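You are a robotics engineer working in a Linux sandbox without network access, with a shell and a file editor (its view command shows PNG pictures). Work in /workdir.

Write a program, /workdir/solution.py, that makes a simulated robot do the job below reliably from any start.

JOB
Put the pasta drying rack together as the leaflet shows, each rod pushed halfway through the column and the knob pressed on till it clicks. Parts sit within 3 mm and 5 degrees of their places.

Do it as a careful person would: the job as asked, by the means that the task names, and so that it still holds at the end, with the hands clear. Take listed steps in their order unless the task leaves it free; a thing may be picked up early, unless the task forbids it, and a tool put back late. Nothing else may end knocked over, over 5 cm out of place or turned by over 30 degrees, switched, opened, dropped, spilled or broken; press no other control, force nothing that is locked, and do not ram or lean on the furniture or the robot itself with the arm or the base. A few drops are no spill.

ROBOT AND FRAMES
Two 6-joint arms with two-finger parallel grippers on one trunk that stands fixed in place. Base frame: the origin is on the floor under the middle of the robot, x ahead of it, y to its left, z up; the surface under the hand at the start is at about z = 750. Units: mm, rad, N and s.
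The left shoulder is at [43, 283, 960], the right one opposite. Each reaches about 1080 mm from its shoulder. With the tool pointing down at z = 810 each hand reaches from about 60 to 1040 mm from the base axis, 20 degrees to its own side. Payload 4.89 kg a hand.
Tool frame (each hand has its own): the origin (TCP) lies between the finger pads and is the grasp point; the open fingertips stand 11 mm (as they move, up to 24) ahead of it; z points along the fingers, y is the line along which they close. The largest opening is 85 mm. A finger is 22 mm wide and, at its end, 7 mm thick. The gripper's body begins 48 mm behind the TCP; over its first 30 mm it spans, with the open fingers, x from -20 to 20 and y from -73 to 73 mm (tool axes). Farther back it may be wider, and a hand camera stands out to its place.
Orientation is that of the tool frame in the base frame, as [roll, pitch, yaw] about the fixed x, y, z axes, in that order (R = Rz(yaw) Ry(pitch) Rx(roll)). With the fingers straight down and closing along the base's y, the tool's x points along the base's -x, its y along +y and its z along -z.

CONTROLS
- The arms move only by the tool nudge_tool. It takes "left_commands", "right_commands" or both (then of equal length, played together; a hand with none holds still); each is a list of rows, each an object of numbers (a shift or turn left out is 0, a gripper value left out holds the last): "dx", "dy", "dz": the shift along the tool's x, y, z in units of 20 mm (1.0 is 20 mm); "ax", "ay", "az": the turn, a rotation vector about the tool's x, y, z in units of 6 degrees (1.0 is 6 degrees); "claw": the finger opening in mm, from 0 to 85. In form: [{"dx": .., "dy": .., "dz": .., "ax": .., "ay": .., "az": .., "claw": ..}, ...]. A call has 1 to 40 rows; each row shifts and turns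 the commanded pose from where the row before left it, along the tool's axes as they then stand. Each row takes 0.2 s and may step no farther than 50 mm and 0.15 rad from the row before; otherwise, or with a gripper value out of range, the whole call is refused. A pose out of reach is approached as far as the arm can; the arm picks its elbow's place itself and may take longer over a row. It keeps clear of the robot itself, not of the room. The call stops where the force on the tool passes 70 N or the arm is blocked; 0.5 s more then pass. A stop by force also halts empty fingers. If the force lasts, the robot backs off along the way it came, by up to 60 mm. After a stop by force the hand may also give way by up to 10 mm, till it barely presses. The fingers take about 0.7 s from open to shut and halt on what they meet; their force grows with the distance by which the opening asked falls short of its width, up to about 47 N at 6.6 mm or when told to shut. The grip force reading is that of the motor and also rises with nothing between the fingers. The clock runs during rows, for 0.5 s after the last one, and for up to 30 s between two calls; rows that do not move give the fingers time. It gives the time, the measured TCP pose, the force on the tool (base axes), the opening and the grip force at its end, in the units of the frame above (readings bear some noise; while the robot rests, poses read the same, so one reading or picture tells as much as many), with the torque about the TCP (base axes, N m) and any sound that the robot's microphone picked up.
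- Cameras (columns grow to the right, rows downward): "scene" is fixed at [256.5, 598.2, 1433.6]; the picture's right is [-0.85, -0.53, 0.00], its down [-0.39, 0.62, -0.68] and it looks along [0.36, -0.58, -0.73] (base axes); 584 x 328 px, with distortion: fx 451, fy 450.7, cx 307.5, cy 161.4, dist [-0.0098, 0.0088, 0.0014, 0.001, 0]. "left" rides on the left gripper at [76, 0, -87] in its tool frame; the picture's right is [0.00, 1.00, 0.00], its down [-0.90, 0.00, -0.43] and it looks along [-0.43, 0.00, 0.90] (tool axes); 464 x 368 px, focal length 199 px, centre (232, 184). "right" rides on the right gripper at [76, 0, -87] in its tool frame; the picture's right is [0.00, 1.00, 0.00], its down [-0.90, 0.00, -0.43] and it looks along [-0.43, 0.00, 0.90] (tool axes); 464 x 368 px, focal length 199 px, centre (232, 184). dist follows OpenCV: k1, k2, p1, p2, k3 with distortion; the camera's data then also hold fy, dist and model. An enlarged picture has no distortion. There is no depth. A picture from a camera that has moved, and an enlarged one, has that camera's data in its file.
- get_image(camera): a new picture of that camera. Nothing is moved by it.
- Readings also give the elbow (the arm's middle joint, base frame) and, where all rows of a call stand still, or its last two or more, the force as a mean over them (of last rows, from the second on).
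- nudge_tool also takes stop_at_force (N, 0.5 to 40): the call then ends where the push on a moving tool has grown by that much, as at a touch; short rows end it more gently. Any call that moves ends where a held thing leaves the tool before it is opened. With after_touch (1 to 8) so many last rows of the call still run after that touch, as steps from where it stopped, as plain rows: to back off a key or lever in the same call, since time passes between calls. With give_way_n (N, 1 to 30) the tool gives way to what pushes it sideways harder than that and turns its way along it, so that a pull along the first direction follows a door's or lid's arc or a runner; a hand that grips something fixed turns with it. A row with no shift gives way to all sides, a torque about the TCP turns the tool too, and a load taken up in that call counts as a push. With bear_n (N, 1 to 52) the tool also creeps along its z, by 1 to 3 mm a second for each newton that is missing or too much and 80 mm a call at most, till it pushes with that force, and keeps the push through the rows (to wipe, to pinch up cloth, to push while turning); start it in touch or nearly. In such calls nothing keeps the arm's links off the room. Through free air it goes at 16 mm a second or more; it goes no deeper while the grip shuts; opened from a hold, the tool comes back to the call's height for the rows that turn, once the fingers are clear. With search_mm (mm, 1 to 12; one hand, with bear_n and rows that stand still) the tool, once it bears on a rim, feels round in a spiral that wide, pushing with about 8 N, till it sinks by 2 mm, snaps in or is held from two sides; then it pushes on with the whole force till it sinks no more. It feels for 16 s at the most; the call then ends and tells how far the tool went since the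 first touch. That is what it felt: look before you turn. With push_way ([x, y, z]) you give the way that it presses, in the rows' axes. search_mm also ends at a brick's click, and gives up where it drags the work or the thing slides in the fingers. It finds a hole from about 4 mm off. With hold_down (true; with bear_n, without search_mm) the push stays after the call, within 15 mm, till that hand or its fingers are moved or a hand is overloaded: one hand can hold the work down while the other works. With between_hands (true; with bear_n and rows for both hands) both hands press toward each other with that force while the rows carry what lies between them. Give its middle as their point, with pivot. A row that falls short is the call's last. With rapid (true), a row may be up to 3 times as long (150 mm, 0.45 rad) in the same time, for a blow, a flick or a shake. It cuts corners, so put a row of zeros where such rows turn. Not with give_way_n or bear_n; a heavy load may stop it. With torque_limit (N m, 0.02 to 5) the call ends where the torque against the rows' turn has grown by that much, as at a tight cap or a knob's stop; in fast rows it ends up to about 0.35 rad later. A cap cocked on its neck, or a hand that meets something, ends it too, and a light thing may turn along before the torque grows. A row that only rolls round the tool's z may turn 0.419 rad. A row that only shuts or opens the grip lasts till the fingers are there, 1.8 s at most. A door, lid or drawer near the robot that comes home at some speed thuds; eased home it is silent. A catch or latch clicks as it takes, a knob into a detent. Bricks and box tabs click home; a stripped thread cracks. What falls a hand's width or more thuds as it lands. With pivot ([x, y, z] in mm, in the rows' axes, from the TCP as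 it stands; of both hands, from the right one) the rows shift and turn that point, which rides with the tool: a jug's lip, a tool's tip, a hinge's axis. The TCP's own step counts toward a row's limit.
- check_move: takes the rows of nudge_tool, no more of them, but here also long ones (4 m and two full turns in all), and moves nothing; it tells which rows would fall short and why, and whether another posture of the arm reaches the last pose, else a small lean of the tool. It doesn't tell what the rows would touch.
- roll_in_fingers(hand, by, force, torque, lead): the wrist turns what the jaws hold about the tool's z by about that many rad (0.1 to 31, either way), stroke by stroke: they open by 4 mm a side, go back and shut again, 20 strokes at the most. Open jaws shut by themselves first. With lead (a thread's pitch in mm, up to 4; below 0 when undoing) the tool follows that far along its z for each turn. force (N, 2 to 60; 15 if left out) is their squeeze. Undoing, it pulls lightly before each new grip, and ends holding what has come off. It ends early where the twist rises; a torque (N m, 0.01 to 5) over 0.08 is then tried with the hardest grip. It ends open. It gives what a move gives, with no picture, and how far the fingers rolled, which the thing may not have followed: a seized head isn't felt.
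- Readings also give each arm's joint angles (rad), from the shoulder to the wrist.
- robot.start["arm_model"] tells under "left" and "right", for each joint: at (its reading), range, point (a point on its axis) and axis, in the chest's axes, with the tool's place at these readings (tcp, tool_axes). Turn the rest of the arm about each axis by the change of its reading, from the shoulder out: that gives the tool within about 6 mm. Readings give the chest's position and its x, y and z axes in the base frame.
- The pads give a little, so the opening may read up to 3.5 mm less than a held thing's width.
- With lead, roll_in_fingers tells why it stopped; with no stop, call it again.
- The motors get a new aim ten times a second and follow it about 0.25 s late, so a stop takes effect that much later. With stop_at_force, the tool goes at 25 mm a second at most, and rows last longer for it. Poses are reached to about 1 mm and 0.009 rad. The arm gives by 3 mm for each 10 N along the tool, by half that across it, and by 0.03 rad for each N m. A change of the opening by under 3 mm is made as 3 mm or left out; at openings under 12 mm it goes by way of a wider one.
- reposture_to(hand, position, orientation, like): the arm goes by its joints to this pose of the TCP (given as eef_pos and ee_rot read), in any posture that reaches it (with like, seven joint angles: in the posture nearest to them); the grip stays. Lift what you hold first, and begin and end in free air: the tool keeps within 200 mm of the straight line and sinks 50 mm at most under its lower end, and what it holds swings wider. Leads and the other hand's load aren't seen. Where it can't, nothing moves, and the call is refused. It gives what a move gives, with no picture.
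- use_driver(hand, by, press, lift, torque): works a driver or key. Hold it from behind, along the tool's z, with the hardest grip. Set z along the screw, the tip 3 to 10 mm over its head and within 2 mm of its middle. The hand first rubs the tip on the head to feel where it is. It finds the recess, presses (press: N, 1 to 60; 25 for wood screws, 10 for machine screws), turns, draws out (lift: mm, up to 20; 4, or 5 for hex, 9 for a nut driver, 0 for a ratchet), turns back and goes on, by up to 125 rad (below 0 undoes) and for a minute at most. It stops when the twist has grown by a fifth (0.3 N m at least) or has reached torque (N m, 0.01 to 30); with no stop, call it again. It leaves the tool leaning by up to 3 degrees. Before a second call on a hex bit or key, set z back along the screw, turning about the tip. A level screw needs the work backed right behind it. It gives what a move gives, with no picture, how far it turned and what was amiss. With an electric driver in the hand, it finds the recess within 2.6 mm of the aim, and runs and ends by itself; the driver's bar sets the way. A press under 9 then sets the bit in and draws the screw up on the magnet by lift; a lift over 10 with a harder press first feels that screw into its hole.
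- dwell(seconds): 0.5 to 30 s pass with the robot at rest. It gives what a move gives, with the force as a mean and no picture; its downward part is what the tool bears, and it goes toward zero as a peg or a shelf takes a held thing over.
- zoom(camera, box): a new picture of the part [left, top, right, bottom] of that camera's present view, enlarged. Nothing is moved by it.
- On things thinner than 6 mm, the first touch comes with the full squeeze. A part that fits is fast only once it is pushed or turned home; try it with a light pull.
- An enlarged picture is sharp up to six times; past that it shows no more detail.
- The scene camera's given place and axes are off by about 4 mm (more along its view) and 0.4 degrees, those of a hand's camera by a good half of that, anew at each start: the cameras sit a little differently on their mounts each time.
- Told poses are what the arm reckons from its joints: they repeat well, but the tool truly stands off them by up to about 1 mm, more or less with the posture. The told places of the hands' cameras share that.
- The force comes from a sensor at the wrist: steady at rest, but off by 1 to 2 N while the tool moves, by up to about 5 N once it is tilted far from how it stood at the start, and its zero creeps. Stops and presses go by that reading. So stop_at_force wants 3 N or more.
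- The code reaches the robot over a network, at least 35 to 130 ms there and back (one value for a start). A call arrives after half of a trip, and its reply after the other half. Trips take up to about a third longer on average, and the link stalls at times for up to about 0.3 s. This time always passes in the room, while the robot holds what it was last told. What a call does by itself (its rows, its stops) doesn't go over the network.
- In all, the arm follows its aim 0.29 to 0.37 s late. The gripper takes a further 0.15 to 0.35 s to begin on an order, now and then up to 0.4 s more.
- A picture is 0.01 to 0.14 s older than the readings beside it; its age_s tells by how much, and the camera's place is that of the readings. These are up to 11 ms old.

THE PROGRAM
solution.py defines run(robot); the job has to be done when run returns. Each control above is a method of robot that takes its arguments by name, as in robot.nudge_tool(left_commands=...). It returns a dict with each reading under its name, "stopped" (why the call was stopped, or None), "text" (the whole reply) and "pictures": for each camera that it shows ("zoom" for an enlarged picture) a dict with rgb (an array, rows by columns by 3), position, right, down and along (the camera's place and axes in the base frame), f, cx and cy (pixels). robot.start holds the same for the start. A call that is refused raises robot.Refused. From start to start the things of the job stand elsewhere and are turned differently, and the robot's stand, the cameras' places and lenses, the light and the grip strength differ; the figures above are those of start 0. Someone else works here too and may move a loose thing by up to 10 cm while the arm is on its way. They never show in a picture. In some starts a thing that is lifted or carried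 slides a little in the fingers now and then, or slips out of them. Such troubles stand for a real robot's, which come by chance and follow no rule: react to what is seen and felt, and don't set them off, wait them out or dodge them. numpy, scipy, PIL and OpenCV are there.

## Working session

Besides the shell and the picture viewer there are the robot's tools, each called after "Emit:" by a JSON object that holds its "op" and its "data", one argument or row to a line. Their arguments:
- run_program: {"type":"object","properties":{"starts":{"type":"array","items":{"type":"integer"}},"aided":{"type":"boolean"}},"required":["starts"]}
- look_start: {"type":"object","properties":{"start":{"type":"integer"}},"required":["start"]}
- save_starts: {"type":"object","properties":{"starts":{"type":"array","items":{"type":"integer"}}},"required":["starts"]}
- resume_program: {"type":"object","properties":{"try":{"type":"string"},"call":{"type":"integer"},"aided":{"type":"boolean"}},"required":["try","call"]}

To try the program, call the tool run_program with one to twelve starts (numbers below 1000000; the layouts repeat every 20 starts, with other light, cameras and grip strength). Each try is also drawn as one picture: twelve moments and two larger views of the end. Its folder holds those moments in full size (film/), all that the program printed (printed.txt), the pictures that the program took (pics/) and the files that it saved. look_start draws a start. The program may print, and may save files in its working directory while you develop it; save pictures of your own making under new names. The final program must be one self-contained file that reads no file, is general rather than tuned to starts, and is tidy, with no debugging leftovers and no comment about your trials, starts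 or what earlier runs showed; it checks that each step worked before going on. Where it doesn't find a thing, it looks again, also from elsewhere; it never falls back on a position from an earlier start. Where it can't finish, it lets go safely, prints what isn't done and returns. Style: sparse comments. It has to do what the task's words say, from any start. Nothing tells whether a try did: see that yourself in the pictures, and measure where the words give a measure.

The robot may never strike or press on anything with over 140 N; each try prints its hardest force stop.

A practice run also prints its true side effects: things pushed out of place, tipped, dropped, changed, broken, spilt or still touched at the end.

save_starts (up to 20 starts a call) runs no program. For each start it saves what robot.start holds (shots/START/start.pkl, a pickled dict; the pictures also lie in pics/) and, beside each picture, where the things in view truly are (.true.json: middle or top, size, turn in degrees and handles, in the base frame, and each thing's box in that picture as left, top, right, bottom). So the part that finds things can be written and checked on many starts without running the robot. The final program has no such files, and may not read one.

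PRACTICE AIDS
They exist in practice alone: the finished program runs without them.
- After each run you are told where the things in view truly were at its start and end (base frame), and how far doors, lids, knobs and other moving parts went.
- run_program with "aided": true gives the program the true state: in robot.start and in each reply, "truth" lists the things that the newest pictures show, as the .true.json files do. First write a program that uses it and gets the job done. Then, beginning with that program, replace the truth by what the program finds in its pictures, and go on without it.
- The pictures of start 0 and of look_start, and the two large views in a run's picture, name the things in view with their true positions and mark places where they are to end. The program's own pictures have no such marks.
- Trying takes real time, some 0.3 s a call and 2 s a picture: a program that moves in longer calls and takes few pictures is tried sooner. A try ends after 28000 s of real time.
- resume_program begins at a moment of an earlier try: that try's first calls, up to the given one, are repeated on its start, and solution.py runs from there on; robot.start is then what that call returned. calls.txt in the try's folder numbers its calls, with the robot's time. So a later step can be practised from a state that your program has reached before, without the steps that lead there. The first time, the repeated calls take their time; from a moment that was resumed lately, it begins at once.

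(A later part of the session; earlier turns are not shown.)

```bash
cd /workdir/dev && ls && cat build.sh && wc -l m*.py && cat m5_job.py
```

```text
bak15
bak22
bak23
bak28
bak32
base0.py
build.sh
c1.py
core.py
dbg.py
e1.py
ed.py
fits.py
g10.py
g2.py
g3.py
g4.py
g5.py
g6.py
g7.py
g8.py
g9.py
geo.py
grip.pkl
h1.py
h10.py
h11.py
h2.py
h3.py
h4.py
h5.py
h6.py
h7.py
h8.py
h9.py
k1.py
k2.py
k59.py
lint.py
m0_head.py
m1_parts.py
m2_arm.py
m3_vision.py
m4_hand.py
m5_job.py
m5_old.txt
mock.py
mont.py
o1.py
o2.py
o3.py
o4.py
o5.py
o6.py
o7.py
o8.py
off.py
p1.py
p2.py
p3.py
p4.py
peek.py
rp.py
s1.py
s2.py
seg.py
show.sh
sm.py
t1.py
t2.py
t3.py
tA.py
tC.py
tD.py
tE.py
tE_make.py
tH.py
tW.py
tb.py
#!/bin/bash
# build.sh [final]
cd /workdir/dev
cat m0_head.py m1_parts.py m2_arm.py m3_vision.py m4_hand.py m5_job.py > core.py
if [ "$1" = final ]; then cp core.py ../solution.py; else cat core.py dbg.py > ../solution.py; fi
python3 -m py_compile ../solution.py && wc -l ../solution.py
   94 m0_head.py
  130 m1_parts.py
  160 m2_arm.py
  358 m3_vision.py
  274 m4_hand.py
  924 m5_job.py
   31 mock.py
   11 mont.py
 1982 total


# ---------------------------------------------------------------- finding the parts

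class Cell:
    """The robot, and what is known of the things on the table."""

    def __init__(self, robot):
        self.robot, self.reading, self.sounds = robot, robot.start, ""
        self.random, self.doubt = np.random.default_rng(0), 0.0
        self.things = {"table": Box(Pose([850, 0, TABLE - 100]), [600, 900, 100]),
                       "trunk": Box(Pose([0, 0, 400]), [170, 560, 405]),
                       "mast": Box(Pose([-90, 0, 1200]), [50, 50, 500]),
                       "head": Box(Pose([-60, 0, 1600]), [100, 95, 200])}
        self.places, self.bare, self.table, self.leaflet, self.rack = {}, [], None, None, None
        self.left, self.right = Hand(self, "left"), Hand(self, "right")
        self.left.other, self.right.other = self.right, self.left
        self.fitted, self.dropped, self.tray = {}, set(), None

    @property
    def carrier(self):
        return next((hand for hand in (self.left, self.right) if hand.part), None)

    @property
    def free_hand(self):
        return self.left if self.right.pinch else self.right

    def cheapest(self, options, purpose):
        options = [(price + self.doubt * self.random.random(), choice) for price, choice in options if price < np.inf]
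        if not options:
            raise Cramped(f"there is no room {purpose}")
        return min(options, key=lambda option: option[0])[1]

    def credible(self, quality, wanted):
        """Asks less of a picture once things have been looked up afresh, since the light may be poor."""
        return quality > wanted * (1 - self.doubt / 4)

    def with_either(self, hand, action):
        """Tries it with that hand, then with the other arm out of the way, then with the other hand."""
        with suppress(Cramped):
            return hand, action(hand)
        self.unsteady()
        with suppress(Cramped):
            hand.other.park()
            return hand, action(hand)
        hand.park()
        return hand.other, action(hand.other)

    def peer(self, preferred, *target):
        return self.with_either(preferred, lambda hand: hand.peer(*target))[0]

    def unsteady(self):
        for hand in (self.left, self.right):
            if hand.pinch:
                hand.pinch = None
                hand.claw(50)
                hand.slide(hand.haven)

    def fall_risk(self, points):
        return np.exp(-np.maximum(depth_inside(self.table, points), 0) / 70) + (points[..., 2] - TABLE) / 2000

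    def note_dropped(self, part, place):
        self.places[part.name] = place
        self.dropped.add(part)

    def forget(self, prefix):
        self.things = {name: thing for name, thing in self.things.items() if not name.startswith(prefix)}

    def survey(self):
        views = []
        for hand in (self.left, self.right):
            shots = [(hand.plain, hand.pose)]
            eye = np.array([520, -230 * hand.arm.side, 1330]) + self.doubt * self.random.uniform(-80, 80, 3)
            for tilt in rad([3, 28]):
                R = rot(-tilt * Y) @ DOWN
                hand.travel(Pose(eye - R @ MOUNT.p, R))
                shots.append((hand.picture(), hand.pose))
            hand.calibrate([picture for picture, _ in shots])
            views += [View(picture, pose, hand.mount, 85) for picture, pose in shots[1:]]
        self.table, self.leaflet = table_outline(views), find_leaflet(views)
        if self.leaflet is None:
            raise Trouble("the leaflet's stand is not in sight")
        sheet = self.leaflet @ Pose(LEAFLET_SLOPE / 2, frame(LEAFLET_SLOPE, X))
        self.things["leaflet"] = Box(sheet, [6, LEAFLET_HALF + 6, norm(LEAFLET_SLOPE) / 2 + 3])
        self.things["leaflet base"] = Box(self.leaflet @ Pose(97 * X), [100, LEAFLET_HALF + 6, 4])
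        for part in (FOOT, COLUMN, ROD, KNOB):
            spots = [spot for view in views[::2] for spot in self.spot(part, view)]
            if spots:
                top = max(score for score, _ in spots) - (0.2 if part is ROD else 0)
                self.places[part.name] = np.median([pose.p for score, pose in spots if score >= top], axis=0)
        self.bare = np.vstack([bare_spots(view) for view in views])
        self.right.park()
        self.find_rack()

    def spot(self, part, view):
        """Rough poses of what looks like that part, as (score, pose), likeliest first."""
        ground = view.on_level(view.pixels(), TABLE + 25)
        usable = (view.sees(ground) & (depth_inside(self.table, ground) > -25)).astype(np.uint8)
        sheet = view.project(self.leaflet(leaflet_border(5).reshape(-1, 3)))
        cv2.fillConvexPoly(usable, cv2.convexHull(np.clip(sheet, -9e3, 9e3).astype(np.int32)), 0)
        usable = (usable > 0) & (view.unblocked() if part is ROD else True)
        if part is KNOB:
            return [(score, Pose(view.on_level(uv, TABLE + 22))) for score, uv in red_blobs(view, usable)]
        return [(score, Pose(middle, frame(way, Z))) for score, middle, way in find_bars(view, usable, *part.bar)]

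    def locate(self, part, hand, study):
        """Looks where the part was last, then all over the table. Gives what study makes of it."""
        last = self.places.get(part.name, np.array([600, 0, TABLE]))
        grid = sorted((np.array([x, y, TABLE]) for x in (520, 800) for y in (0, 330, -330, 600, -600)),
                      key=lambda place: norm(place - last))
        agenda = [(place, 0) for place in [last] + grid]
        distance = 300 if part in (FOOT, KNOB) and not self.fitted else 420
        while agenda:
            place, followed = agenda.pop(0)
            place = np.r_[place[:2], TABLE + 25]
            with suppress(Cramped):
                looker = self.peer(hand.other if place[1] * hand.arm.side > 200 else hand, place, distance)
                view = looker.look()
                spots = self.spot(part, view)
                if part is ROD:
                    spots = self.sort_rods(spots)
                found = study(looker, view, [spot for spot in spots if norm(spot[1].p - place) < 170])
                if found:
                    return found
                agenda[:0] = [(pose.p, followed + 1) for _, pose in spots[:2 - followed] if norm(pose.p - place) > 40]
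        self.dropped.discard(part)
        raise Trouble(f"the {part.name} is nowhere to be seen")

    def find_rack(self):
        self.place_rack(self.locate(FOOT, self.left, self.study_foot))

    def place_rack(self, rack):
        self.rack, self.places["foot"] = rack, rack.p
        self.things["foot"] = Box(rack.back(FOOT_THICK / 2), [FOOT_HALF, FOOT_HALF, FOOT_THICK / 2])
        self.forget("fitted")
        for name, (part, pose) in self.fitted.items():
            self.things[f"fitted {name}"] = part.solid(rack @ pose)

    def note_fitted(self, name, part=None, pose=None):
        """Keeps track of what sits in the rack, in the rack's frame; without a part, of what does not after all."""
        self.fitted.pop(name, None)
        if part:
            self.fitted[name] = part, pose
        self.place_rack(self.rack)

    def find_column(self, view, reach, **options):
        return fit([view.without("column")], column_outline, self.rack, reach, **options)

    def inspect(self, name, points, bearings, judge):
        """Looks at a fitted part from the side, and again from elsewhere where judge does not find it."""
        for again, slants in enumerate(((55, 45, 35), (35, 45, 25), (45, 60, 30))):
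            found = judge(self.peer(self.free_hand, points, 330, slants, bearings, again > 0))
            if found is not None:
                return found
        self.note_dropped(self.fitted[name][0], self.rack.p)
        self.note_fitted(name)
        raise Trouble(f"the {name} is not in its place")

    def study_foot(self, hand, view, spots):
        for _, rough in spots[:2]:
            foot, quality = fit([view], foot_outline, Pose(rough.p, frame(Z, rough.z)), (25, 25, 0, 0, 0, 8))
            if quality < 0.6:
                continue
            turns = [foot.turned(Z * turn, foot.p) for turn in circle(4)]
            if self.fitted:
                return min(turns, key=self.rack.apart)
            close = hand.zoom(foot.p, 30)
            wood = np.median(close.tone, axis=(0, 1))
            cut = [np.mean(norm(sample(close.tone, close.project(turn(MORTISE_ENDS))) - wood, axis=2) > 35)
                   for turn in turns[:2]]
            if np.ptp(cut) > 0.25:
                return turns[int(np.argmax(cut))]
        return None

    def settle_height(self, hand, views, outline, pose, middle):
        """Adds a picture from across a long part, which may lie at any height and slope."""
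        pivot = Pose(middle, frame(pose.z, views[0].camera.p - middle))
        ends = pivot([-ROD_HALF * Z, ROD_HALF * Z])
        hand.peer(ends, 380, (35, 25, 45), azimuth(pose.z) + rad([60, 90, 120, 240, 270, 300]), elsewhere=True)
        views.append(hand.zoom(ends, 45))
        return fit(views, outline, pose, (35, 3, 25, 1, 15, 0), pivot, 6000)

    def study_column(self, hand, view, spots):
        for _, rough in spots[:2]:
            views = [hand.zoom(rough([-140 * Z, 140 * Z]), 40)]
            guesses = [rough.turned(Z * flip, rough.p).back(125) for flip in (0, np.pi)]
            shafts = [fit(views, shaft_outline, guess, (25, 10, 25, 4, 0, 0), rough) for guess in guesses]
            shaft, quality = best(shafts)
            if COLUMN in self.dropped and quality > 0.25:
                shaft, _ = self.settle_height(hand, views, shaft_outline, shaft, shaft(COLUMN.middle))
                shafts = [(shaft.turned(flip * shaft.x, shaft(COLUMN_TOP / 2 * Z)), 0) for flip in (0, np.pi)]
            results = []
            for shaft, _ in shafts:
                rolls = [shaft @ Pose(R=rot(Z * roll)) for roll in circle(18) / 2]
                column, _ = best(search(views, column_outline, roll, (0, 0, 12, 0, 0, 5), count=80) for roll in rolls)
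                results.append(fit(views, column_outline, column, (1, 1, 2, 0, 0, 6)))
            column, quality = best(results)
            if quality > (0.6 if len(views) == 1 else 0.5):
                for _, knob in self.spot(KNOB, view)[:1]:
                    self.things["knob"], self.places["knob"] = Capsule(knob([-5 * Z, 5 * Z]), 17), knob.p
                if COLUMN not in self.dropped and abs(column.p[2] - COLUMN_REST) < 4:
                    self.place_board(Pose([*column.p[:2], TABLE], frame(Z, column.z)))
                return column, views
        return None

    def place_board(self, board):
        self.things["board"] = Box(board @ Pose([125, 16, 0]), [160, 75, 8])
        self.things["board peg"] = Box(board @ Pose([62, 57, 0]), [5, 5, 18])
        for along in (35, 125):
            self.things[f"board cradle {along}"] = Box(board @ Pose(along * X), [6, 28, 25])

    def place_tray(self, tray):
        self.tray, self.things["tray"] = tray, Box(tray, [160, 125, 8])
        for side in (-1, 1):
            self.things[f"tray rail {side}"] = Box(tray @ Pose(side * TRAY_RAILS * X), [5, 118, 25])

    def racked(self, rod):
        x, y, _ = (self.tray.inv() @ rod).p
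        return abs(rod.z @ self.tray.y) < 0.03 and abs(x) < 40 and abs(y) < 110 and abs(wrap(y - 20, TRAY_PITCH)) < 6

    def sort_rods(self, spots):
        """Leaves out the tray's rails, and its rods too while a dropped one, which may lie on them, is about."""
        if self.tray:
            spots = [(score, rod) for score, rod in spots
                     if abs(rod.z @ self.tray.x) > 0.04 or abs(abs(self.tray.inv()(rod.p)[0]) - TRAY_RAILS) > 6]
        self.forget("rod")
        self.things.update({f"rod {i}": ROD.solid(rod) for i, (score, rod) in enumerate(spots) if score > 0.7})
        if self.tray and ROD in self.dropped:
            return [spot for spot in spots if not self.racked(spot[1])]
        return sorted(spots, key=lambda spot: (-min(spot[0], 0.75), norm(spot[1].p - self.rack.p)))

    def study_rod(self, hand, view, spots):
        for _, rough in spots[:3]:
            views = [hand.zoom(rough([-ROD_HALF * Z, ROD_HALF * Z]), 45 if ROD in self.dropped else 25)]
            pivot = Pose(rough.p, frame(rough.z, view.camera.p - rough.p))
            rod, quality = fit(views, rod_outline, rough, (25, 4, 35, 2, 0, 0), pivot, 4000)
            level = quality > 0.8 and abs(rod.p[2] - ROD_REST) < 4 and ROD not in self.dropped
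            if not level and support(views, rod_sides, rod) > 0.5:
                rod, quality = self.settle_height(hand, views, rod_outline, rod, rod.p)
            if quality > 0.55:
                others = {name: rod.inv()(thing.ends) for name, thing in self.things.items() if name.startswith("rod")}
                for name, ends in others.items():
                    if np.abs(ends[:, 1]).max() < 15:
                        del self.things[name]
                row = [round(ends[0, 1] / TRAY_PITCH) for ends in others.values() if abs(ends[0, 1] - ends[1, 1]) < 8]
                if level and len(row) > 3 and np.ptp(row) == 5:
                    middle = rod((max(row) - 2.5) * TRAY_PITCH * Y)
                    self.place_tray(Pose([*middle[:2], TABLE], frame(Z, rod.z)))
                return rod, views
        return None

    def study_knob(self, hand, view, spots):
        for _, rough in spots[:1]:
            views = [hand.zoom(rough.p, 30)]
            sight = unit(view.camera.p - rough.p)
            bearings = [bearing for bearing in circle(12) if between(slanted(rad(40), bearing), sight) > 0.5]
            hand = self.peer(hand, rough.p, 230 + 60 * self.doubt, (45, 35), bearings)
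            views.append(hand.zoom(rough.p, 40))
            knob, quality = find_knob(views)
            if quality > 0.45:
                return knob, views
        return None


# ---------------------------------------------------------------- the job

COLUMN_TRIES = sorted(product([0 * Z] + [3 * heading(bearing) for bearing in circle(6)], rad([0, 2.2, -2.2])),
< truncated lines 364-715 >
... = hand.enlarged(hand.pose(hand.held(ROD_HALF * Z)), 25)
        hand.slide(start @ hand.held.inv())
        close = hand.zoom([start(ROD_HALF * Z), (self.rack @ hole).p], 25)
        rod = self.measure_rod(hand, [hand.view(beside_column), close])
        close.blockers["held"] = ROD.at(rod)
        pivot = Pose((self.rack @ hole).p, frame(start.z, Z))
        column, quality = self.find_column(close, (2, 5, 2, 1.5, 0, 0), pivot=pivot)
        if not self.credible(quality, 0.38):
            raise Trouble("the hole is not where it should be")
        seat, tip = column @ hole, hand.held(ROD_HALF * Z)
        entry = seat.back(ROD_HALF + COLUMN_RADIUS + 6)
        hand.slide(entry @ hand.held.inv())
        hand.bring(tip, entry(ROD_HALF * Z))
        hand.haven = hand.aim + -30 * seat.z
        with suppress(Lost):
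            self.push_rod(hand, seat)
        offset = (self.rack @ HOLES[k]).inv()(hand.pose(hand.held.p))[2]
        self.note_fitted(f"rod {k + 1}", ROD, HOLES[k].back(-offset))
        hand.release(ROD)

    def rod_offset(self, k, hand):
        """How far the rod's middle lies from the column's, along the hole; None where it is not seen there."""
        name = f"rod {k + 1}"
        place, seen = self.fitted[name][1], False
        for margin in (70, 150):
            view = hand.zoom(self.rack([HOLES[k].p, place.p]), margin)
            column, quality = self.find_column(view, (5, 5, 3, 1, 1, 1), pivot=self.rack @ Pose(HOLES[k].p))
            hole = column @ HOLES[k]
            rod, rod_quality = fit([view.without(name)], rod_sides, column @ place, (2, 1, 0, 2.5, 2.5, 0), hole)
            middle = find_rings(view.without(name), rod)
            if min(quality, rod_quality) > 0.35 and middle is not None:
                return (crossing([view.camera.p, hole.p], [unit(middle - view.camera.p), hole.z]) - hole.p) @ hole.z
            seen |= rod_quality > 0.55
        if seen or quality < 0.3:
            raise Trouble(f"the middle of {name} cannot be made out")
        return None

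    def centre_rod(self, k):
        name, hole = f"rod {k + 1}", self.rack @ HOLES[k]
        rings, across = hole([-ROD_RINGS * Z, ROD_RINGS * Z]), azimuth(hole.z) + rad([70, 90, 110, 250, 270, 290])
        for tolerance in (1.3, 1.3, 1.6, 2.0, 2.3):
            offset = self.inspect(name, rings, across, partial(self.rod_offset, k))
            self.note_fitted(name, ROD, HOLES[k].back(-offset))
            if abs(offset) < tolerance:
                return
            self.shift_rod(k, offset)
        raise Trouble(f"{name} does not stay halfway")

    def rod_shifts(self, hand, k, offset):
        things = hand.obstacles(skip=("arm", f"fitted rod {k + 1}"))
        for along, lean, side, roll in product((120, 90, -90, -120), (0, 0.5), (1, -1), rad([0, 25, -25, 50, -50])):
            R = rot(Z * roll) @ frame(-np.cos(lean) * X - np.sign(along) * np.sin(lean) * Z, side * Z)
            grip = HOLES[k] @ Pose((along + offset) * Z, R).back(12)
            grasp = self.rack @ grip
            done = grasp + -offset * (self.rack @ HOLES[k]).z
            poses = [grasp.back(APPROACH), grasp, done, done.back(APPROACH)]
            if (along + offset) * np.sign(along) > 50:
                price = hand.cost(poses, ROD.open_jaws, things) + hand.detour(grasp)
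                yield price + abs(roll) - abs(along) / 200, grip, poses

    def shift_rod(self, k, offset):
        hand, name = self.free_hand, f"rod {k + 1}"
        grip = self.with_pinch(hand, self.rod_shifts(hand, k, offset), k)
        grasp, planned = self.rack @ grip, self.rack @ self.fitted[name][1]
        hand.claw(ROD.width + SPARE)
        hand.travel(grasp.back(APPROACH))
        rod, quality = fit([hand.look().without(name)], rod_sides, planned, (2, 5, 0, 2, 1, 0))
        if quality > 0.3:
            grasp = rod @ planned.inv() @ grasp
        hand.slide(grasp.back(30))
        if not hand.slide(hand.aim + (grasp.p - hand.pose.p), feel=4):
            raise Trouble("the fingers met a rod")
        regrip(hand, self.rack @ HOLES[k], offset)
        target = hand.pose.p - offset * planned.z
        if hand.slide(hand.aim + -offset * planned.z, feel=self.firmness() + 5):
            hand.bring(0 * Z, target, planned.z)
        self.note_fitted(name, ROD, HOLES[k].back((target - hand.pose.p) @ planned.z))
        hand.release(ROD)

    def thread_rod(self, k):
        if f"rod {k + 1}" not in self.fitted:
            self.insert_rod(k)
        self.centre_rod(k)

    def check_rods(self):
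        middle = self.rack(HOLES[3].p)
        self.unsteady()
        self.left.park()
        view = self.peer(self.right, middle, 360, (0, 15, 30)).zoom(middle, ROD_HALF + 35)
        view.blockers.clear()
        rack, _ = fit([view], spokes_outline, self.rack, (6, 6, 6, 0.5, 0.5, 3), Pose(middle))
        for k, hole in enumerate(HOLES):
            rod, quality = fit([view], rod_outline, rack @ hole, (0.5, 1, 2.5, 1.5, 0.5, 0))
            if quality < 0.3 or abs((rod.p - rack(hole.p)) @ rod.z) > 2.2:
                self.thread_rod(k)

    # -------- knob

    def knob_grasps(self, hand, knob, leans):
        things = hand.obstacles(skip=("knob",))
        for turn, lean, depth in product(circle(16), rad(leans), (9, 16)):
            R = frame(-Z, heading(azimuth(knob.z) + turn)) @ rot(Y * lean)
            grasp = grasp_at(knob.p, R, KNOB.width, knob_height(knob.z) - 2, depth)
            price = hand.cost([grasp.back(APPROACH), grasp + Z, grasp + LIFT], KNOB.open_jaws, things)
            yield price + hand.detour(grasp) + 4 * abs(grasp.y @ knob.z) + depth / 10, grasp

    def knob_rests(self, hand, held, near):
        """Tool poses that leave the knob on the bare table, upright or else on its side."""
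        things = hand.obstacles(skip=("knob",))
        leans = wrap(np.arctan2(held.z[0], -held.z[2]) - np.array([0, KNOB_LYING, -KNOB_LYING, np.pi]))
        for lean, spot, bearing in product(leans, self.roomy_spots(hand, near, things), circle(8)):
            if abs(lean) < rad(68):
                R = frame(-Z, heading(bearing)) @ rot(Y * lean) @ held.R
                tool = Pose(spot + knob_height(R[:, 2]) * Z, R) @ held.inv()
                price = hand.cost([tool + LIFT, tool + Z, tool.back(APPROACH)], KNOB.open_jaws, things)
                yield price + 5 * between(R[:, 2], Z) + lean ** 2 + hand.detour(tool), tool

    def measure_knob(self, hand, close):
        """Between the fingers the knob looks a little farther off than it is, and from above its tilt does not show."""
        before = hand.pose @ hand.held
        sight = unit(before.p - close.camera.p)
        from_above = before.z @ sight < -0.6
        knob = self.measure_held(hand, [close], 2, [0] if from_above else [-12, 0, 12])
        knob = Pose(knob.p + np.clip((before.p - knob.p) @ sight, -3, -1) * sight, before.R if from_above else knob.R)
        hand.held = hand.pose.inv() @ knob
        return knob

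    def rest_knob(self, hand):
        self.set_down(hand, self.cheapest(self.knob_rests(hand, hand.held, hand.pose.p), "to set the knob down"))

    def turning_grasp(self, hand, knob):
        wanted = 0 if knob.z[2] > 0.7 else rad(40) if knob.z[2] > -0.7 else rad(50)
        grasps = [(price + 3 * abs(between(grasp.z, -Z) - wanted), grasp)
                  for price, grasp in self.knob_grasps(hand, knob, np.arange(-60, 61, 10)) if price < np.inf]
        options = [(price + lowest_price(self.knob_rests(hand, grasp.inv() @ knob, knob.p)), grasp)
                   for price, grasp in sorted(grasps, key=lambda option: option[0])[:20]]
        return self.cheapest(options, "to turn the knob over")

    def ready_knob(self, berth=KNOB_BERTH):
        """Gets the knob upright, by way of its side if need be, and clear of where the rods will stand out."""
        for _ in range(6):
            if not self.carrier:
                knob, views = self.locate(KNOB, self.left, self.study_knob)
                self.things["knob"], self.places["knob"] = KNOB.solid(knob), knob.p
                if knob.z[2] > 0.9 and norm(knob.p - self.rack.p) > berth:
                    return knob, views
                self.take(self.left, KNOB, knob, views, self.turning_grasp, (5, 5, 4, 0, 0, 6))
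            hand = self.carrier
            self.forget("knob")
            self.measure_knob(hand, hand.zoom(hand.pose(hand.held.p), 32))
            self.rest_knob(hand)
        raise Trouble("the knob does not stay upright")

    def knob_seats(self, hand, held):
        things = hand.obstacles(skip=("fitted column", "fitted knob", "knob", "arm"))
        for turn in circle(16):
            seat = self.rack @ Pose(KNOB_SEAT.p, rot(Z * turn))
            tool = seat @ held.inv()
            price = hand.cost([tool + 40 * Z, tool, tool.back(APPROACH)], gripper_balls(46), things)
            yield price + hand.detour(tool), seat

    def knob_grasp(self, hand, knob):
        options = []
        for lean in range(-60, 61, 15):
            price, grasp = min(self.knob_grasps(hand, knob, [lean]), key=lambda option: option[0])
            options.append((price + abs(lean) / 25 + lowest_price(self.knob_seats(hand, grasp.inv() @ knob)), grasp))
        return self.cheapest(options, "to grasp the knob")

    def press_home(self, hand):
        touch = hand.aim
        for _ in range(8):
            if "snap" in self.sounds or hand.read("ft_force")[2] > 52:
                break
            hand.slide(hand.aim + -3 * Z, 1.5)
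        hand.slide(touch, 4)

    def mount_knob(self):
        self.unsteady()
        if not self.carrier:
            self.right.park()
            self.take(self.left, KNOB, *self.ready_knob(0), self.knob_grasp, (5, 5, 4, 0, 0, 6))
        hand = self.carrier
        self.forget("knob")
        hand.other.park()
        for _ in range(2):
            seat = self.cheapest(self.knob_seats(hand, hand.held), "to put the knob on")
            tool = seat @ hand.held.inv()
            hand.travel(tool + (30 * Z - 20 * unit(tool.x * [1, 1, 0])))
            close = hand.zoom([seat.p - KNOB_BASE * Z, hand.pose(hand.held.p)], 28)
            knob = self.measure_knob(hand, close)
            if between(knob.z, Z) < rad(10):
                break
        close.blockers["held"] = KNOB.at(knob)
        column, quality = self.find_column(close, (6, 6, 1, 0, 0, 0))
        if not self.credible(quality, 0.35):
            raise Trouble("the column is not where it was")
        seat, self.sounds = seat + (column.p - self.rack.p), ""
        with suppress(Lost):
            for shift in (0, 3, -3, 6, -6):
                above = seat + (shift * unit(tool.x * [1, 1, 0]) + (PEG + 5) * Z)
                hand.slide(above @ hand.held.inv())
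                hand.bring(hand.held(-KNOB_BASE * Z), above(-KNOB_BASE * Z))
                hand.haven = hand.aim + 15 * Z
                hand.slide(hand.aim + -(PEG + 12) * Z, 1.5, feel=8)
                height = hand.pose(hand.held.p)[2] - seat.p[2]
                if height < 6:
                    self.press_home(hand)
                if height < 3 or "snap" in self.sounds:
                    break
                hand.slide(hand.haven)
            else:
                raise Trouble("the knob does not go over the peg")
        self.note_fitted("knob", KNOB, KNOB_SEAT)
        hand.release(KNOB)
        hand.park()

    def push_knob(self):
        """Presses the loose knob down with the tips of the shut fingers."""
        held = Pose((fingertip(0) + KNOB_PROFILE[-1, 0]) * Z, DOWN)
        hand, seat = self.with_either(self.left, lambda hand: self.cheapest(self.knob_seats(hand, held), "to press"))
        tool = seat @ held.inv()
        hand.other.park()
        hand.claw(50)
        hand.travel(tool + 30 * Z)
        knob, quality = fit([hand.zoom(seat.p, 30).without("knob")], knob_outline, seat, (8, 8, 1, 0, 0, 0))
        if quality < 0.4:
            raise Trouble("the knob is not where it was")
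        hand.claw(0)
        hand.slide(tool + (knob.p - seat.p + 8 * Z))
        hand.slide(hand.aim + -12 * Z, 1.5, feel=5)
        self.press_home(hand)
        hand.slide(hand.haven)

    def fit_knob(self):
        def seated(hand):
            seat = self.rack @ KNOB_SEAT
            knob, quality = fit([hand.zoom(seat.p, 40).without("knob")], knob_outline, seat, (8, 8, 3, 5, 5, 0))
            return knob if quality > 0.4 else None

        if "knob" not in self.fitted:
            self.mount_knob()
        self.inspect("knob", self.rack(KNOB_SEAT.p), circle(12), seated)
        if "snap" not in self.sounds:
            self.push_knob()
        if "snap" not in self.sounds:
            raise Trouble("the knob has not clicked")

    # -------- setbacks

    def back_out(self):
        for hand in (self.free_hand, self.free_hand.other):
            if hand.pinch:
                self.unsteady()
            if hand.aim.apart(hand.haven) > 3:
                if hand.part is None:
                    hand.claw(min(hand.opening + 20, 85))
                if not hand.slide(hand.haven, feel=25) and hand.part:
                    hand.claw(hand.part.width + SPARE)
                    hand.slide(hand.aim.back(APPROACH), feel=25)
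                hand.haven = hand.aim

    def put_back(self):
        hand = self.carrier
        if hand and hand.part is KNOB:
            self.rest_knob(hand)
        elif hand:
            self.lay_back(hand)

    def attempt(self, step):
        trouble, failures = None, 0
        for _ in range(10):
            self.doubt = 0.3 * failures
            try:
                if trouble:
                    self.back_out()
                if failures in (2, 4, 6) and not isinstance(trouble, Lost):
                    self.put_back()
                    if self.rack:
                        self.right.park()
                        self.find_rack()
                step()
                return None
            except (Trouble, ValueError, self.robot.Refused) as setback:
                trouble = setback
                failures += not isinstance(trouble, Lost)
                if failures > 6:
                    break
        return trouble

    def withdraw(self):
        for action in (self.back_out, self.put_back, self.back_out, self.left.park, self.right.park):
            with suppress(Trouble, self.robot.Refused):
                action()


def run(robot):
    job = Job(robot)
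    steps = [("finding the parts", job.survey), ("the column", job.stand_column), ("readying the knob", job.ready_knob),
             *((f"rod {k + 1}", partial(job.thread_rod, k)) for k in range(6)),
             ("the knob", job.fit_knob), ("the last check of the rods", job.check_rods)]
    for i, (_, step) in enumerate(steps):
        reason = job.attempt(step)
        if reason:
            print(f"Not done: {', '.join(name for name, _ in steps[i:])} ({reason}).")
            break
    job.withdraw()
```

```bash
cd /workdir/dev && cat m4_hand.py && cat s2.py && cat tE_make.py
```

```text
# ---------------------------------------------------------------- hands

APPROACH, LIFT, SPARE, ARM_BERTH = 60.0, 55 * Z, 18.0, 30.0


class Part:
    """A kind of part: its outline, its width in the fingers, its bulk as balls and how it looks from above."""

    def __init__(self, name, outline, width, balls, bar=None):
        self.name, self.outline, self.width, self.balls, self.bar = name, outline, width, balls, bar
        self.middle, self.open_jaws = balls[:, :3].mean(0), gripper_balls(min(width + SPARE, 85))

    def at(self, pose):
        return Balls(pose(self.balls[:, :3]), self.balls[:, 3])

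    def solid(self, pose):
        return Capsule(pose(self.balls[[0, -1], :3]), self.balls[0, 3])


ROD_REST, COLUMN_REST = TABLE + 25, TABLE + 33
FOOT = Part("foot", foot_outline, 170, np.zeros((1, 4)), (TABLE + FOOT_THICK, 170, 170))
COLUMN = Part("column", column_outline, 34, beads(-3 * Z, 252 * Z, 17, 24), (COLUMN_REST, 275, 34))
ROD = Part("rod", ringed_outline, 10, beads(-145 * Z, 145 * Z, 5, 42), (ROD_REST, 300, 10))
KNOB = Part("knob", knob_outline, 32, beads(-3 * Z, 0 * Z, 16, 2))
CLUTTER = Box(Pose([800, 0, TABLE]), [600, 900, 50])
BEZIER = np.array([((1 - t) ** 3, 3 * t * (1 - t) ** 2, 3 * t * t * (1 - t), t ** 3) for t in np.linspace(0, 1, 41)])


def berths(things):
    return np.array([[thing.berth] for thing in things + [Solid]])


class Hand:
    def __init__(self, cell, name):
        self.cell, self.name, self.arm = cell, name, Arm(name, cell.reading)
        self.aim = self.haven = self.pose
        self.plain, self.mount = cell.reading["pictures"][name], MOUNT
        self.other = self.part = self.held = self.source = self.pinch = None

    def read(self, key):
        return np.array(self.cell.reading[f"{self.name}_{key}"], float)

    @property
    def pose(self):
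        return Pose(self.read("eef_pos"), Rotation.from_euler("xyz", self.read("ee_rot")).as_matrix())

    @property
    def joints(self):
        return np.delete(self.read("joint angles"), 2)

    @property
    def opening(self):
        return float(np.clip(self.read("grip_width"), 0, 85))

    def shape(self, part=None, held=None):
        part, held = part or self.part, held or self.held
        if part is None:
            return gripper_balls(self.opening)
        return np.vstack([gripper_balls(part.width), np.c_[held(part.balls[:, :3]), part.balls[:, 3]]])

    def bulk(self, poses=None, shape=None):
        path = self.joints if poses is None else self.arm.solve_all(poses)
        return Balls(*self.arm.balls(path, self.shape() if shape is None else shape))

    def obstacles(self, skip=()):
        things = {**self.cell.things, "arm": self.other.bulk()}
        things["arm"].berth = ARM_BERTH
        return [thing for name, thing in things.items() if not name.startswith(tuple(skip))]

    def gaps(self, path, shape, things):
        """For each thing, and for the arm itself, the free room at each posture."""
        centres, radii = self.arm.balls(path, shape)
        gaps = [(thing.distance(centres) - 1.15 * radii).min(1) for thing in things]
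        front = np.flatnonzero(shape[:, 2] > -140) - len(shape)
        own = norm(centres[:, front, None] - centres[:, None, :14], axis=-1) - radii[front, None] - radii[:14]
        return np.array(gaps + [own.min((1, 2))])

    def cost(self, poses, shape, things):
        path = self.arm.solve_all(poses)
        if path is None:
            return np.inf
        gaps = self.gaps(path, shape, things) / berths(things)
        return np.inf if gaps.min() < 0 else 2 * self.arm.strain(path) + np.exp(-gaps.min(1)).sum()

    def detour(self, pose):
        q = self.arm.solve(pose)
        return np.inf if q is None else 0.1 * norm(q - self.joints)

    def rate(self, path, shape, things):
        """By how much the path lacks room, its price, and how crowded each of its postures is."""
        gaps, (p, R) = self.gaps(path, shape, things), self.arm.forward(path)[:2]
        steps = norm(np.diff(p, axis=0), axis=1)
        gone = np.r_[0, np.cumsum(steps)]
        needed = np.minimum(gaps[:, :1] + 0.2 * gone, gaps[:, -1:] + 0.2 * (gone[-1] - gone)) - 2
        lack = np.maximum(np.minimum(needed, 1.5 * berths(things)) - gaps, 0).max(1).sum()
        risk = crowding = np.exp(-np.maximum(gaps, 0) / berths(things)).sum(0)
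        if self.part:
            risk = crowding + self.cell.fall_risk(p + R @ self.held(self.part.middle))
        price = (risk[1:] + 0.1) @ (steps / 100 + norm(np.diff(path, axis=0), axis=1))
        return lack + 1000 * (not self.arm.allows(path)), price, crowding

    def route(self, goal):
        """A curve in joint angles that keeps well off everything, and what is carried over the table."""
        ends = [self.arm.solve(self.aim), self.arm.solve(goal)]
        if ends[0] is None:
            ends[0] = self.joints
        if ends[1] is None:
            raise Cramped(f"the {self.name} arm cannot reach there")
        shape, things, random = self.shape(), self.obstacles() + [CLUTTER], self.cell.random

        def swerve(q, boldness):
            via = self.arm.poses(q + random.normal(0, 0.3 * boldness, 6) * [0.5, 0.4, 0.5, 1, 1, 1])[0]
            lifted = self.arm.solve(via + random.uniform(0, 300) * np.sqrt(boldness) * Z)
            return q if lifted is None else q + (lifted - q) * random.uniform(1, 1 + boldness)

        vias, (lack, price, crowding) = ends, (np.inf, np.inf, None)
        for count in range(900):
            if count > 40 and count % 2:
                tried = vias + random.normal(0, random.uniform(0.03, 0.25), (2, 6))
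            else:
                tried = [swerve(q, min(count / 40, 1)) for q in ends]
            rating = self.rate(BEZIER @ [ends[0], *tried, ends[1]], shape, things)
            if rating[:2] < (lack, price):
                vias, (lack, price, crowding) = tried, rating
            if not lack and (count > (240 if self.part else 90) or crowding.mean() < 0.05 and not self.part):
                return BEZIER @ [ends[0], *vias, ends[1]], crowding
        raise Cramped(f"no free way for the {self.name} arm")

    def send(self, rows, **options):
        self.cell.reading = self.cell.robot.nudge_tool(**{f"{self.name}_commands": rows}, **options)
        self.cell.sounds += str(self.cell.reading.get("heard") or "")
        if self.cell.reading["stopped"]:
            self.other.settle()
        return not self.cell.reading["stopped"]

    def settle(self):
        if self.pose.apart(self.aim) > 3:
            self.aim = self.pose

    def play(self, poses, **options):
        poses = poses + poses[-1:] * 2
        for first in range(0, len(poses), 40):
            batch = poses[first:first + 40]
            if not self.send(as_rows(self.aim, batch), **options):
                passed = [pose for a, b in zip([self.aim] + batch, batch) for pose in [a] + line(a, b, 0.5, 0.005)]
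                self.aim = min(passed, key=self.pose.apart)
                self.check_grip()
                return False
            self.aim = batch[-1]
        self.check_grip()
        return True

    def slide(self, goal, step=12.0, feel=None):
        """Straight move. With feel it ends at that force and tells whether it got through."""
        if feel:
            return self.play(line(self.aim, goal, min(step, 5.0), 0.04), stop_at_force=feel)
        if not self.play(line(self.aim, goal, step, 0.06)):
            raise Trouble(f"the {self.name} arm was stopped")
        return True

    def travel(self, goal):
        path, crowding = self.route(goal)
        poses = self.arm.poses(path)
        effort = [max(norm(b.p - a.p) / 36, norm(rotvec(b.R @ a.R.T)) / 0.12) for a, b in zip(poses, poses[1:])]
        effort = np.r_[0, np.cumsum(effort * np.clip(1 + 3 * crowding[1:], 1.5 if self.part else 1, 2))]
        count = int(effort[-1]) + 4
        pace = np.cumsum(np.minimum(np.minimum(np.arange(count) + 1, count - np.arange(count)), 4))
        marks = np.interp(pace[:-1] / pace[-1] * effort[-1], effort, np.arange(len(poses)))
        steps = [poses[int(m)].toward(poses[min(int(m) + 1, len(poses) - 1)], m % 1) for m in marks]
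        try:
            arrived = self.play(steps + [goal])
        finally:
            self.settle()
            self.haven = self.aim
        if not arrived or self.pose.apart(goal) > 25:
            raise Trouble(f"the {self.name} arm did not get through")

    def bring(self, point, target, along=None):
        """Shifts until that point of the tool reads as at the target, since the arm follows its aim only coarsely."""
        for _ in range(3):
            miss = target - self.pose(point)
            if along is not None:
                miss = (miss @ along) * along
            if norm(miss) < 0.7:
                return
            self.slide(self.aim + 0.8 * miss)

    def claw(self, opening):
        if opening:
            self.part = None
        if abs(opening - self.opening) > 3:
            self.send([{"claw": opening}, {}, {}])

    def release(self, part):
        self.claw(part.width + SPARE)
        self.haven = self.aim.back(APPROACH)
        self.slide(self.haven)

    def grips(self, part):
        return -4.5 < self.opening - part.width < 3

    def check_grip(self):
        if self.part and not self.grips(self.part):
            part, self.part = self.part, None
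            self.cell.note_dropped(part, self.pose(self.held(part.middle)))
            raise Lost(f"the {part.name} has slipped out of the fingers")

    def find_held(self, views, outline, play, swings):
        """Where the part is now, and how sure that is: it may have slid, or swung about the line between the pads."""
        grip, results = self.pose.back(-12), []
        for swing, slide, turn in [(0, 3, 2)] + [(swing, 15, 8) for swing in swings]:
            guess = (self.pose @ self.held).turned(rad(swing) * grip.y, grip.p)
            pose, _ = search(views, outline, guess, (slide, 1.2, slide, play, turn, play), grip, 1500)
            pose, quality = fit(views, outline, pose, (3, 0.6, 3, play, 2 + play, play), grip, 300)
            results.append((pose, quality - 0.002 * abs(swing) - 0.003 * slide))
        return best(results)

    def park(self):
        rest = Pose([480, -480 * self.arm.side, 1080], DOWN)
        if self.pose.apart(rest) > 10:
            self.travel(rest)

    def picture(self):
        self.plain = self.cell.robot.get_image(camera=self.name)["pictures"][self.name]
        return self.plain

    def view(self, picture):
        blockers = {name: part.at(self.cell.rack @ pose) for name, (part, pose) in self.cell.fitted.items()}
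        blockers["arm"] = self.other.bulk(shape=gripper_balls(self.other.opening))
        return View(picture, self.pose, self.mount, self.opening, blockers)

    def look(self):
        return self.view(self.picture())

    def zoom(self, points, margin):
        return self.view(self.enlarged(points, margin))

    def enlarged(self, points, margin):
        view, points = self.view(self.plain), np.atleast_2d(points)
        uv = np.clip(view.project(points), 0, view.size)
        extent = np.ptp(uv, axis=0) + 2 * margin * view.scale(points.mean(0))
        half = view.size * np.clip((extent / view.size).max(), 1 / 6, 1) / 2
        middle = np.clip((uv.min(0) + uv.max(0)) / 2, half, view.size - half)
        box = [int(round(edge)) for edge in np.r_[middle - half, middle + half]]
        return self.cell.robot.zoom(camera=self.name, box=box)["pictures"]["zoom"]

    def calibrate(self, pictures):
        views = [GripperView(picture, Pose(), MOUNT, 85) for picture in pictures]
        seen, _ = fit(views, gripper_outline, MOUNT, (5, 5, 9, 0.35, 0.35, 0.35), count=3000)
        self.mount = MOUNT @ seen.inv() @ MOUNT

    def peer(self, points, distance, slants=(0, 20, 35), bearings=circle(8), elsewhere=False):
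        """Takes the camera to where it has the points in the clear part of its picture."""
        if self.pinch:
            self.cell.unsteady()
        things, shape, options = self.obstacles() + [CLUTTER], gripper_balls(85), []
        screens = self.obstacles(skip=("table", "foot", "board", "tray", "rod", "knob", "fitted"))
        points = np.atleast_2d(points)
        for slant in rad(slants):
            for bearing in bearings if slant else [0]:
                way = slanted(slant, bearing)
                eye = points.mean(0) + distance * way
                sights = np.linspace(points, eye, 40)[5:]
                hidden = np.min([thing.distance(sights) for thing in screens], axis=(0, 1)) < 20
                stale = elsewhere and norm(eye - self.pose(MOUNT.p)) < 120
                price = abs(slant - rad(slants[0])) + hidden.sum() + 2 * stale
                for spin in circle(8):
                    R = frame(-way, heading(spin)) @ rot(Y * rad(10))
                    pose = Pose(eye - R @ MOUNT.p, R)
                    options.append((price + self.detour(pose) + self.cost([pose], shape, things), pose))
        self.travel(self.cell.cheapest(options, "to look from"))
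        self.claw(85)
exec(open('s1.py').read().split('def near_sides')[0])
import types
for name,v,held in cases:
    h=types.SimpleNamespace(pose=v.tool,held=held);P=find_swung_rod(h,v)
    print(name,'swing %.0f'%np.degrees(rotvec(P.R@(v.tool@held).R.T)@v.tool.y),'grip along %.0f -> %.0f'%(grip_along(held),grip_along(v.tool.inv()@P)))
d='/workdir/runs/032_start86';m=mount_of(d,'right')
for n in (114,124,137):
    j=json.load(open(d+'/pics/%d_right.json'%n));C=Pose(j['position'],frame(np.array(j['along']),np.array(j['right'])))
    v=View(pic(d+'/pics/%d_right.png'%n),C@MOUNT.inv(),m,28)
    P,q=fit([v],ringed_outline,Pose([564,-194,775],frame(heading(rad(4)),Z)),(4,4,4,1,1,0))
    r=(1.5,1.5,1.5,0,0,0)
    print(n,P.p,'plain %.2f ringed %.2f search %.2f'%(fit([v],rod_outline,P,r,count=300)[1],fit([v],ringed_outline,P,r,count=300)[1],search([v],ringed_outline,P,r,count=300)[1]),
      'moved aside',[round(search([v],ringed_outline,P+s*P.y,r,count=300)[1],2) for s in (-40,-20,-10,10)],'along',[round(fit([v],ringed_outline,P.back(s),r,count=300)[1],2) for s in (20,42,70)])
from rp import *
run,call=sys.argv[1],int(sys.argv[2])
L=load(run);M=L['moves'];i=[m['call'] for m in M].index(call);a=M[i-2]
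s0=pickle.load(open('/workdir/shots/0/start.pkl','rb'))
model=json.loads(json.dumps(s0['arm_model'],default=lambda x:x.tolist()))
open('tE.py','w').write('''
def _run(robot):
    robot.start = dict(robot.start, arm_model=%r, pictures={h: robot.get_image(camera=h)['pictures'][h] for h in ('left', 'right')})
    job = Job(robot); h = job.right
    job.table = cv2.convexHull(np.float32([(400,-620),(400,680),(1250,680),(1250,-620)]))[:,0].astype(float)
    h.part, h.held = ROD, Pose(12 * Z, frame(np.array([-np.cos(ROD_LEAN), 0, np.sin(ROD_LEAN)]), -Z))
    h.source = Pose(%r, Rotation.from_euler('xyz', %r).as_matrix())
    close = h.zoom(h.pose(h.held(150 * Z)), 25)
    with suppress(Trouble): job.measure_rod(h, [close, close])
    h.picture(); robot.get_image(camera='scene')
'''%(model,list(a['right_eef_pos']),list(a['right_ee_rot'])))
```

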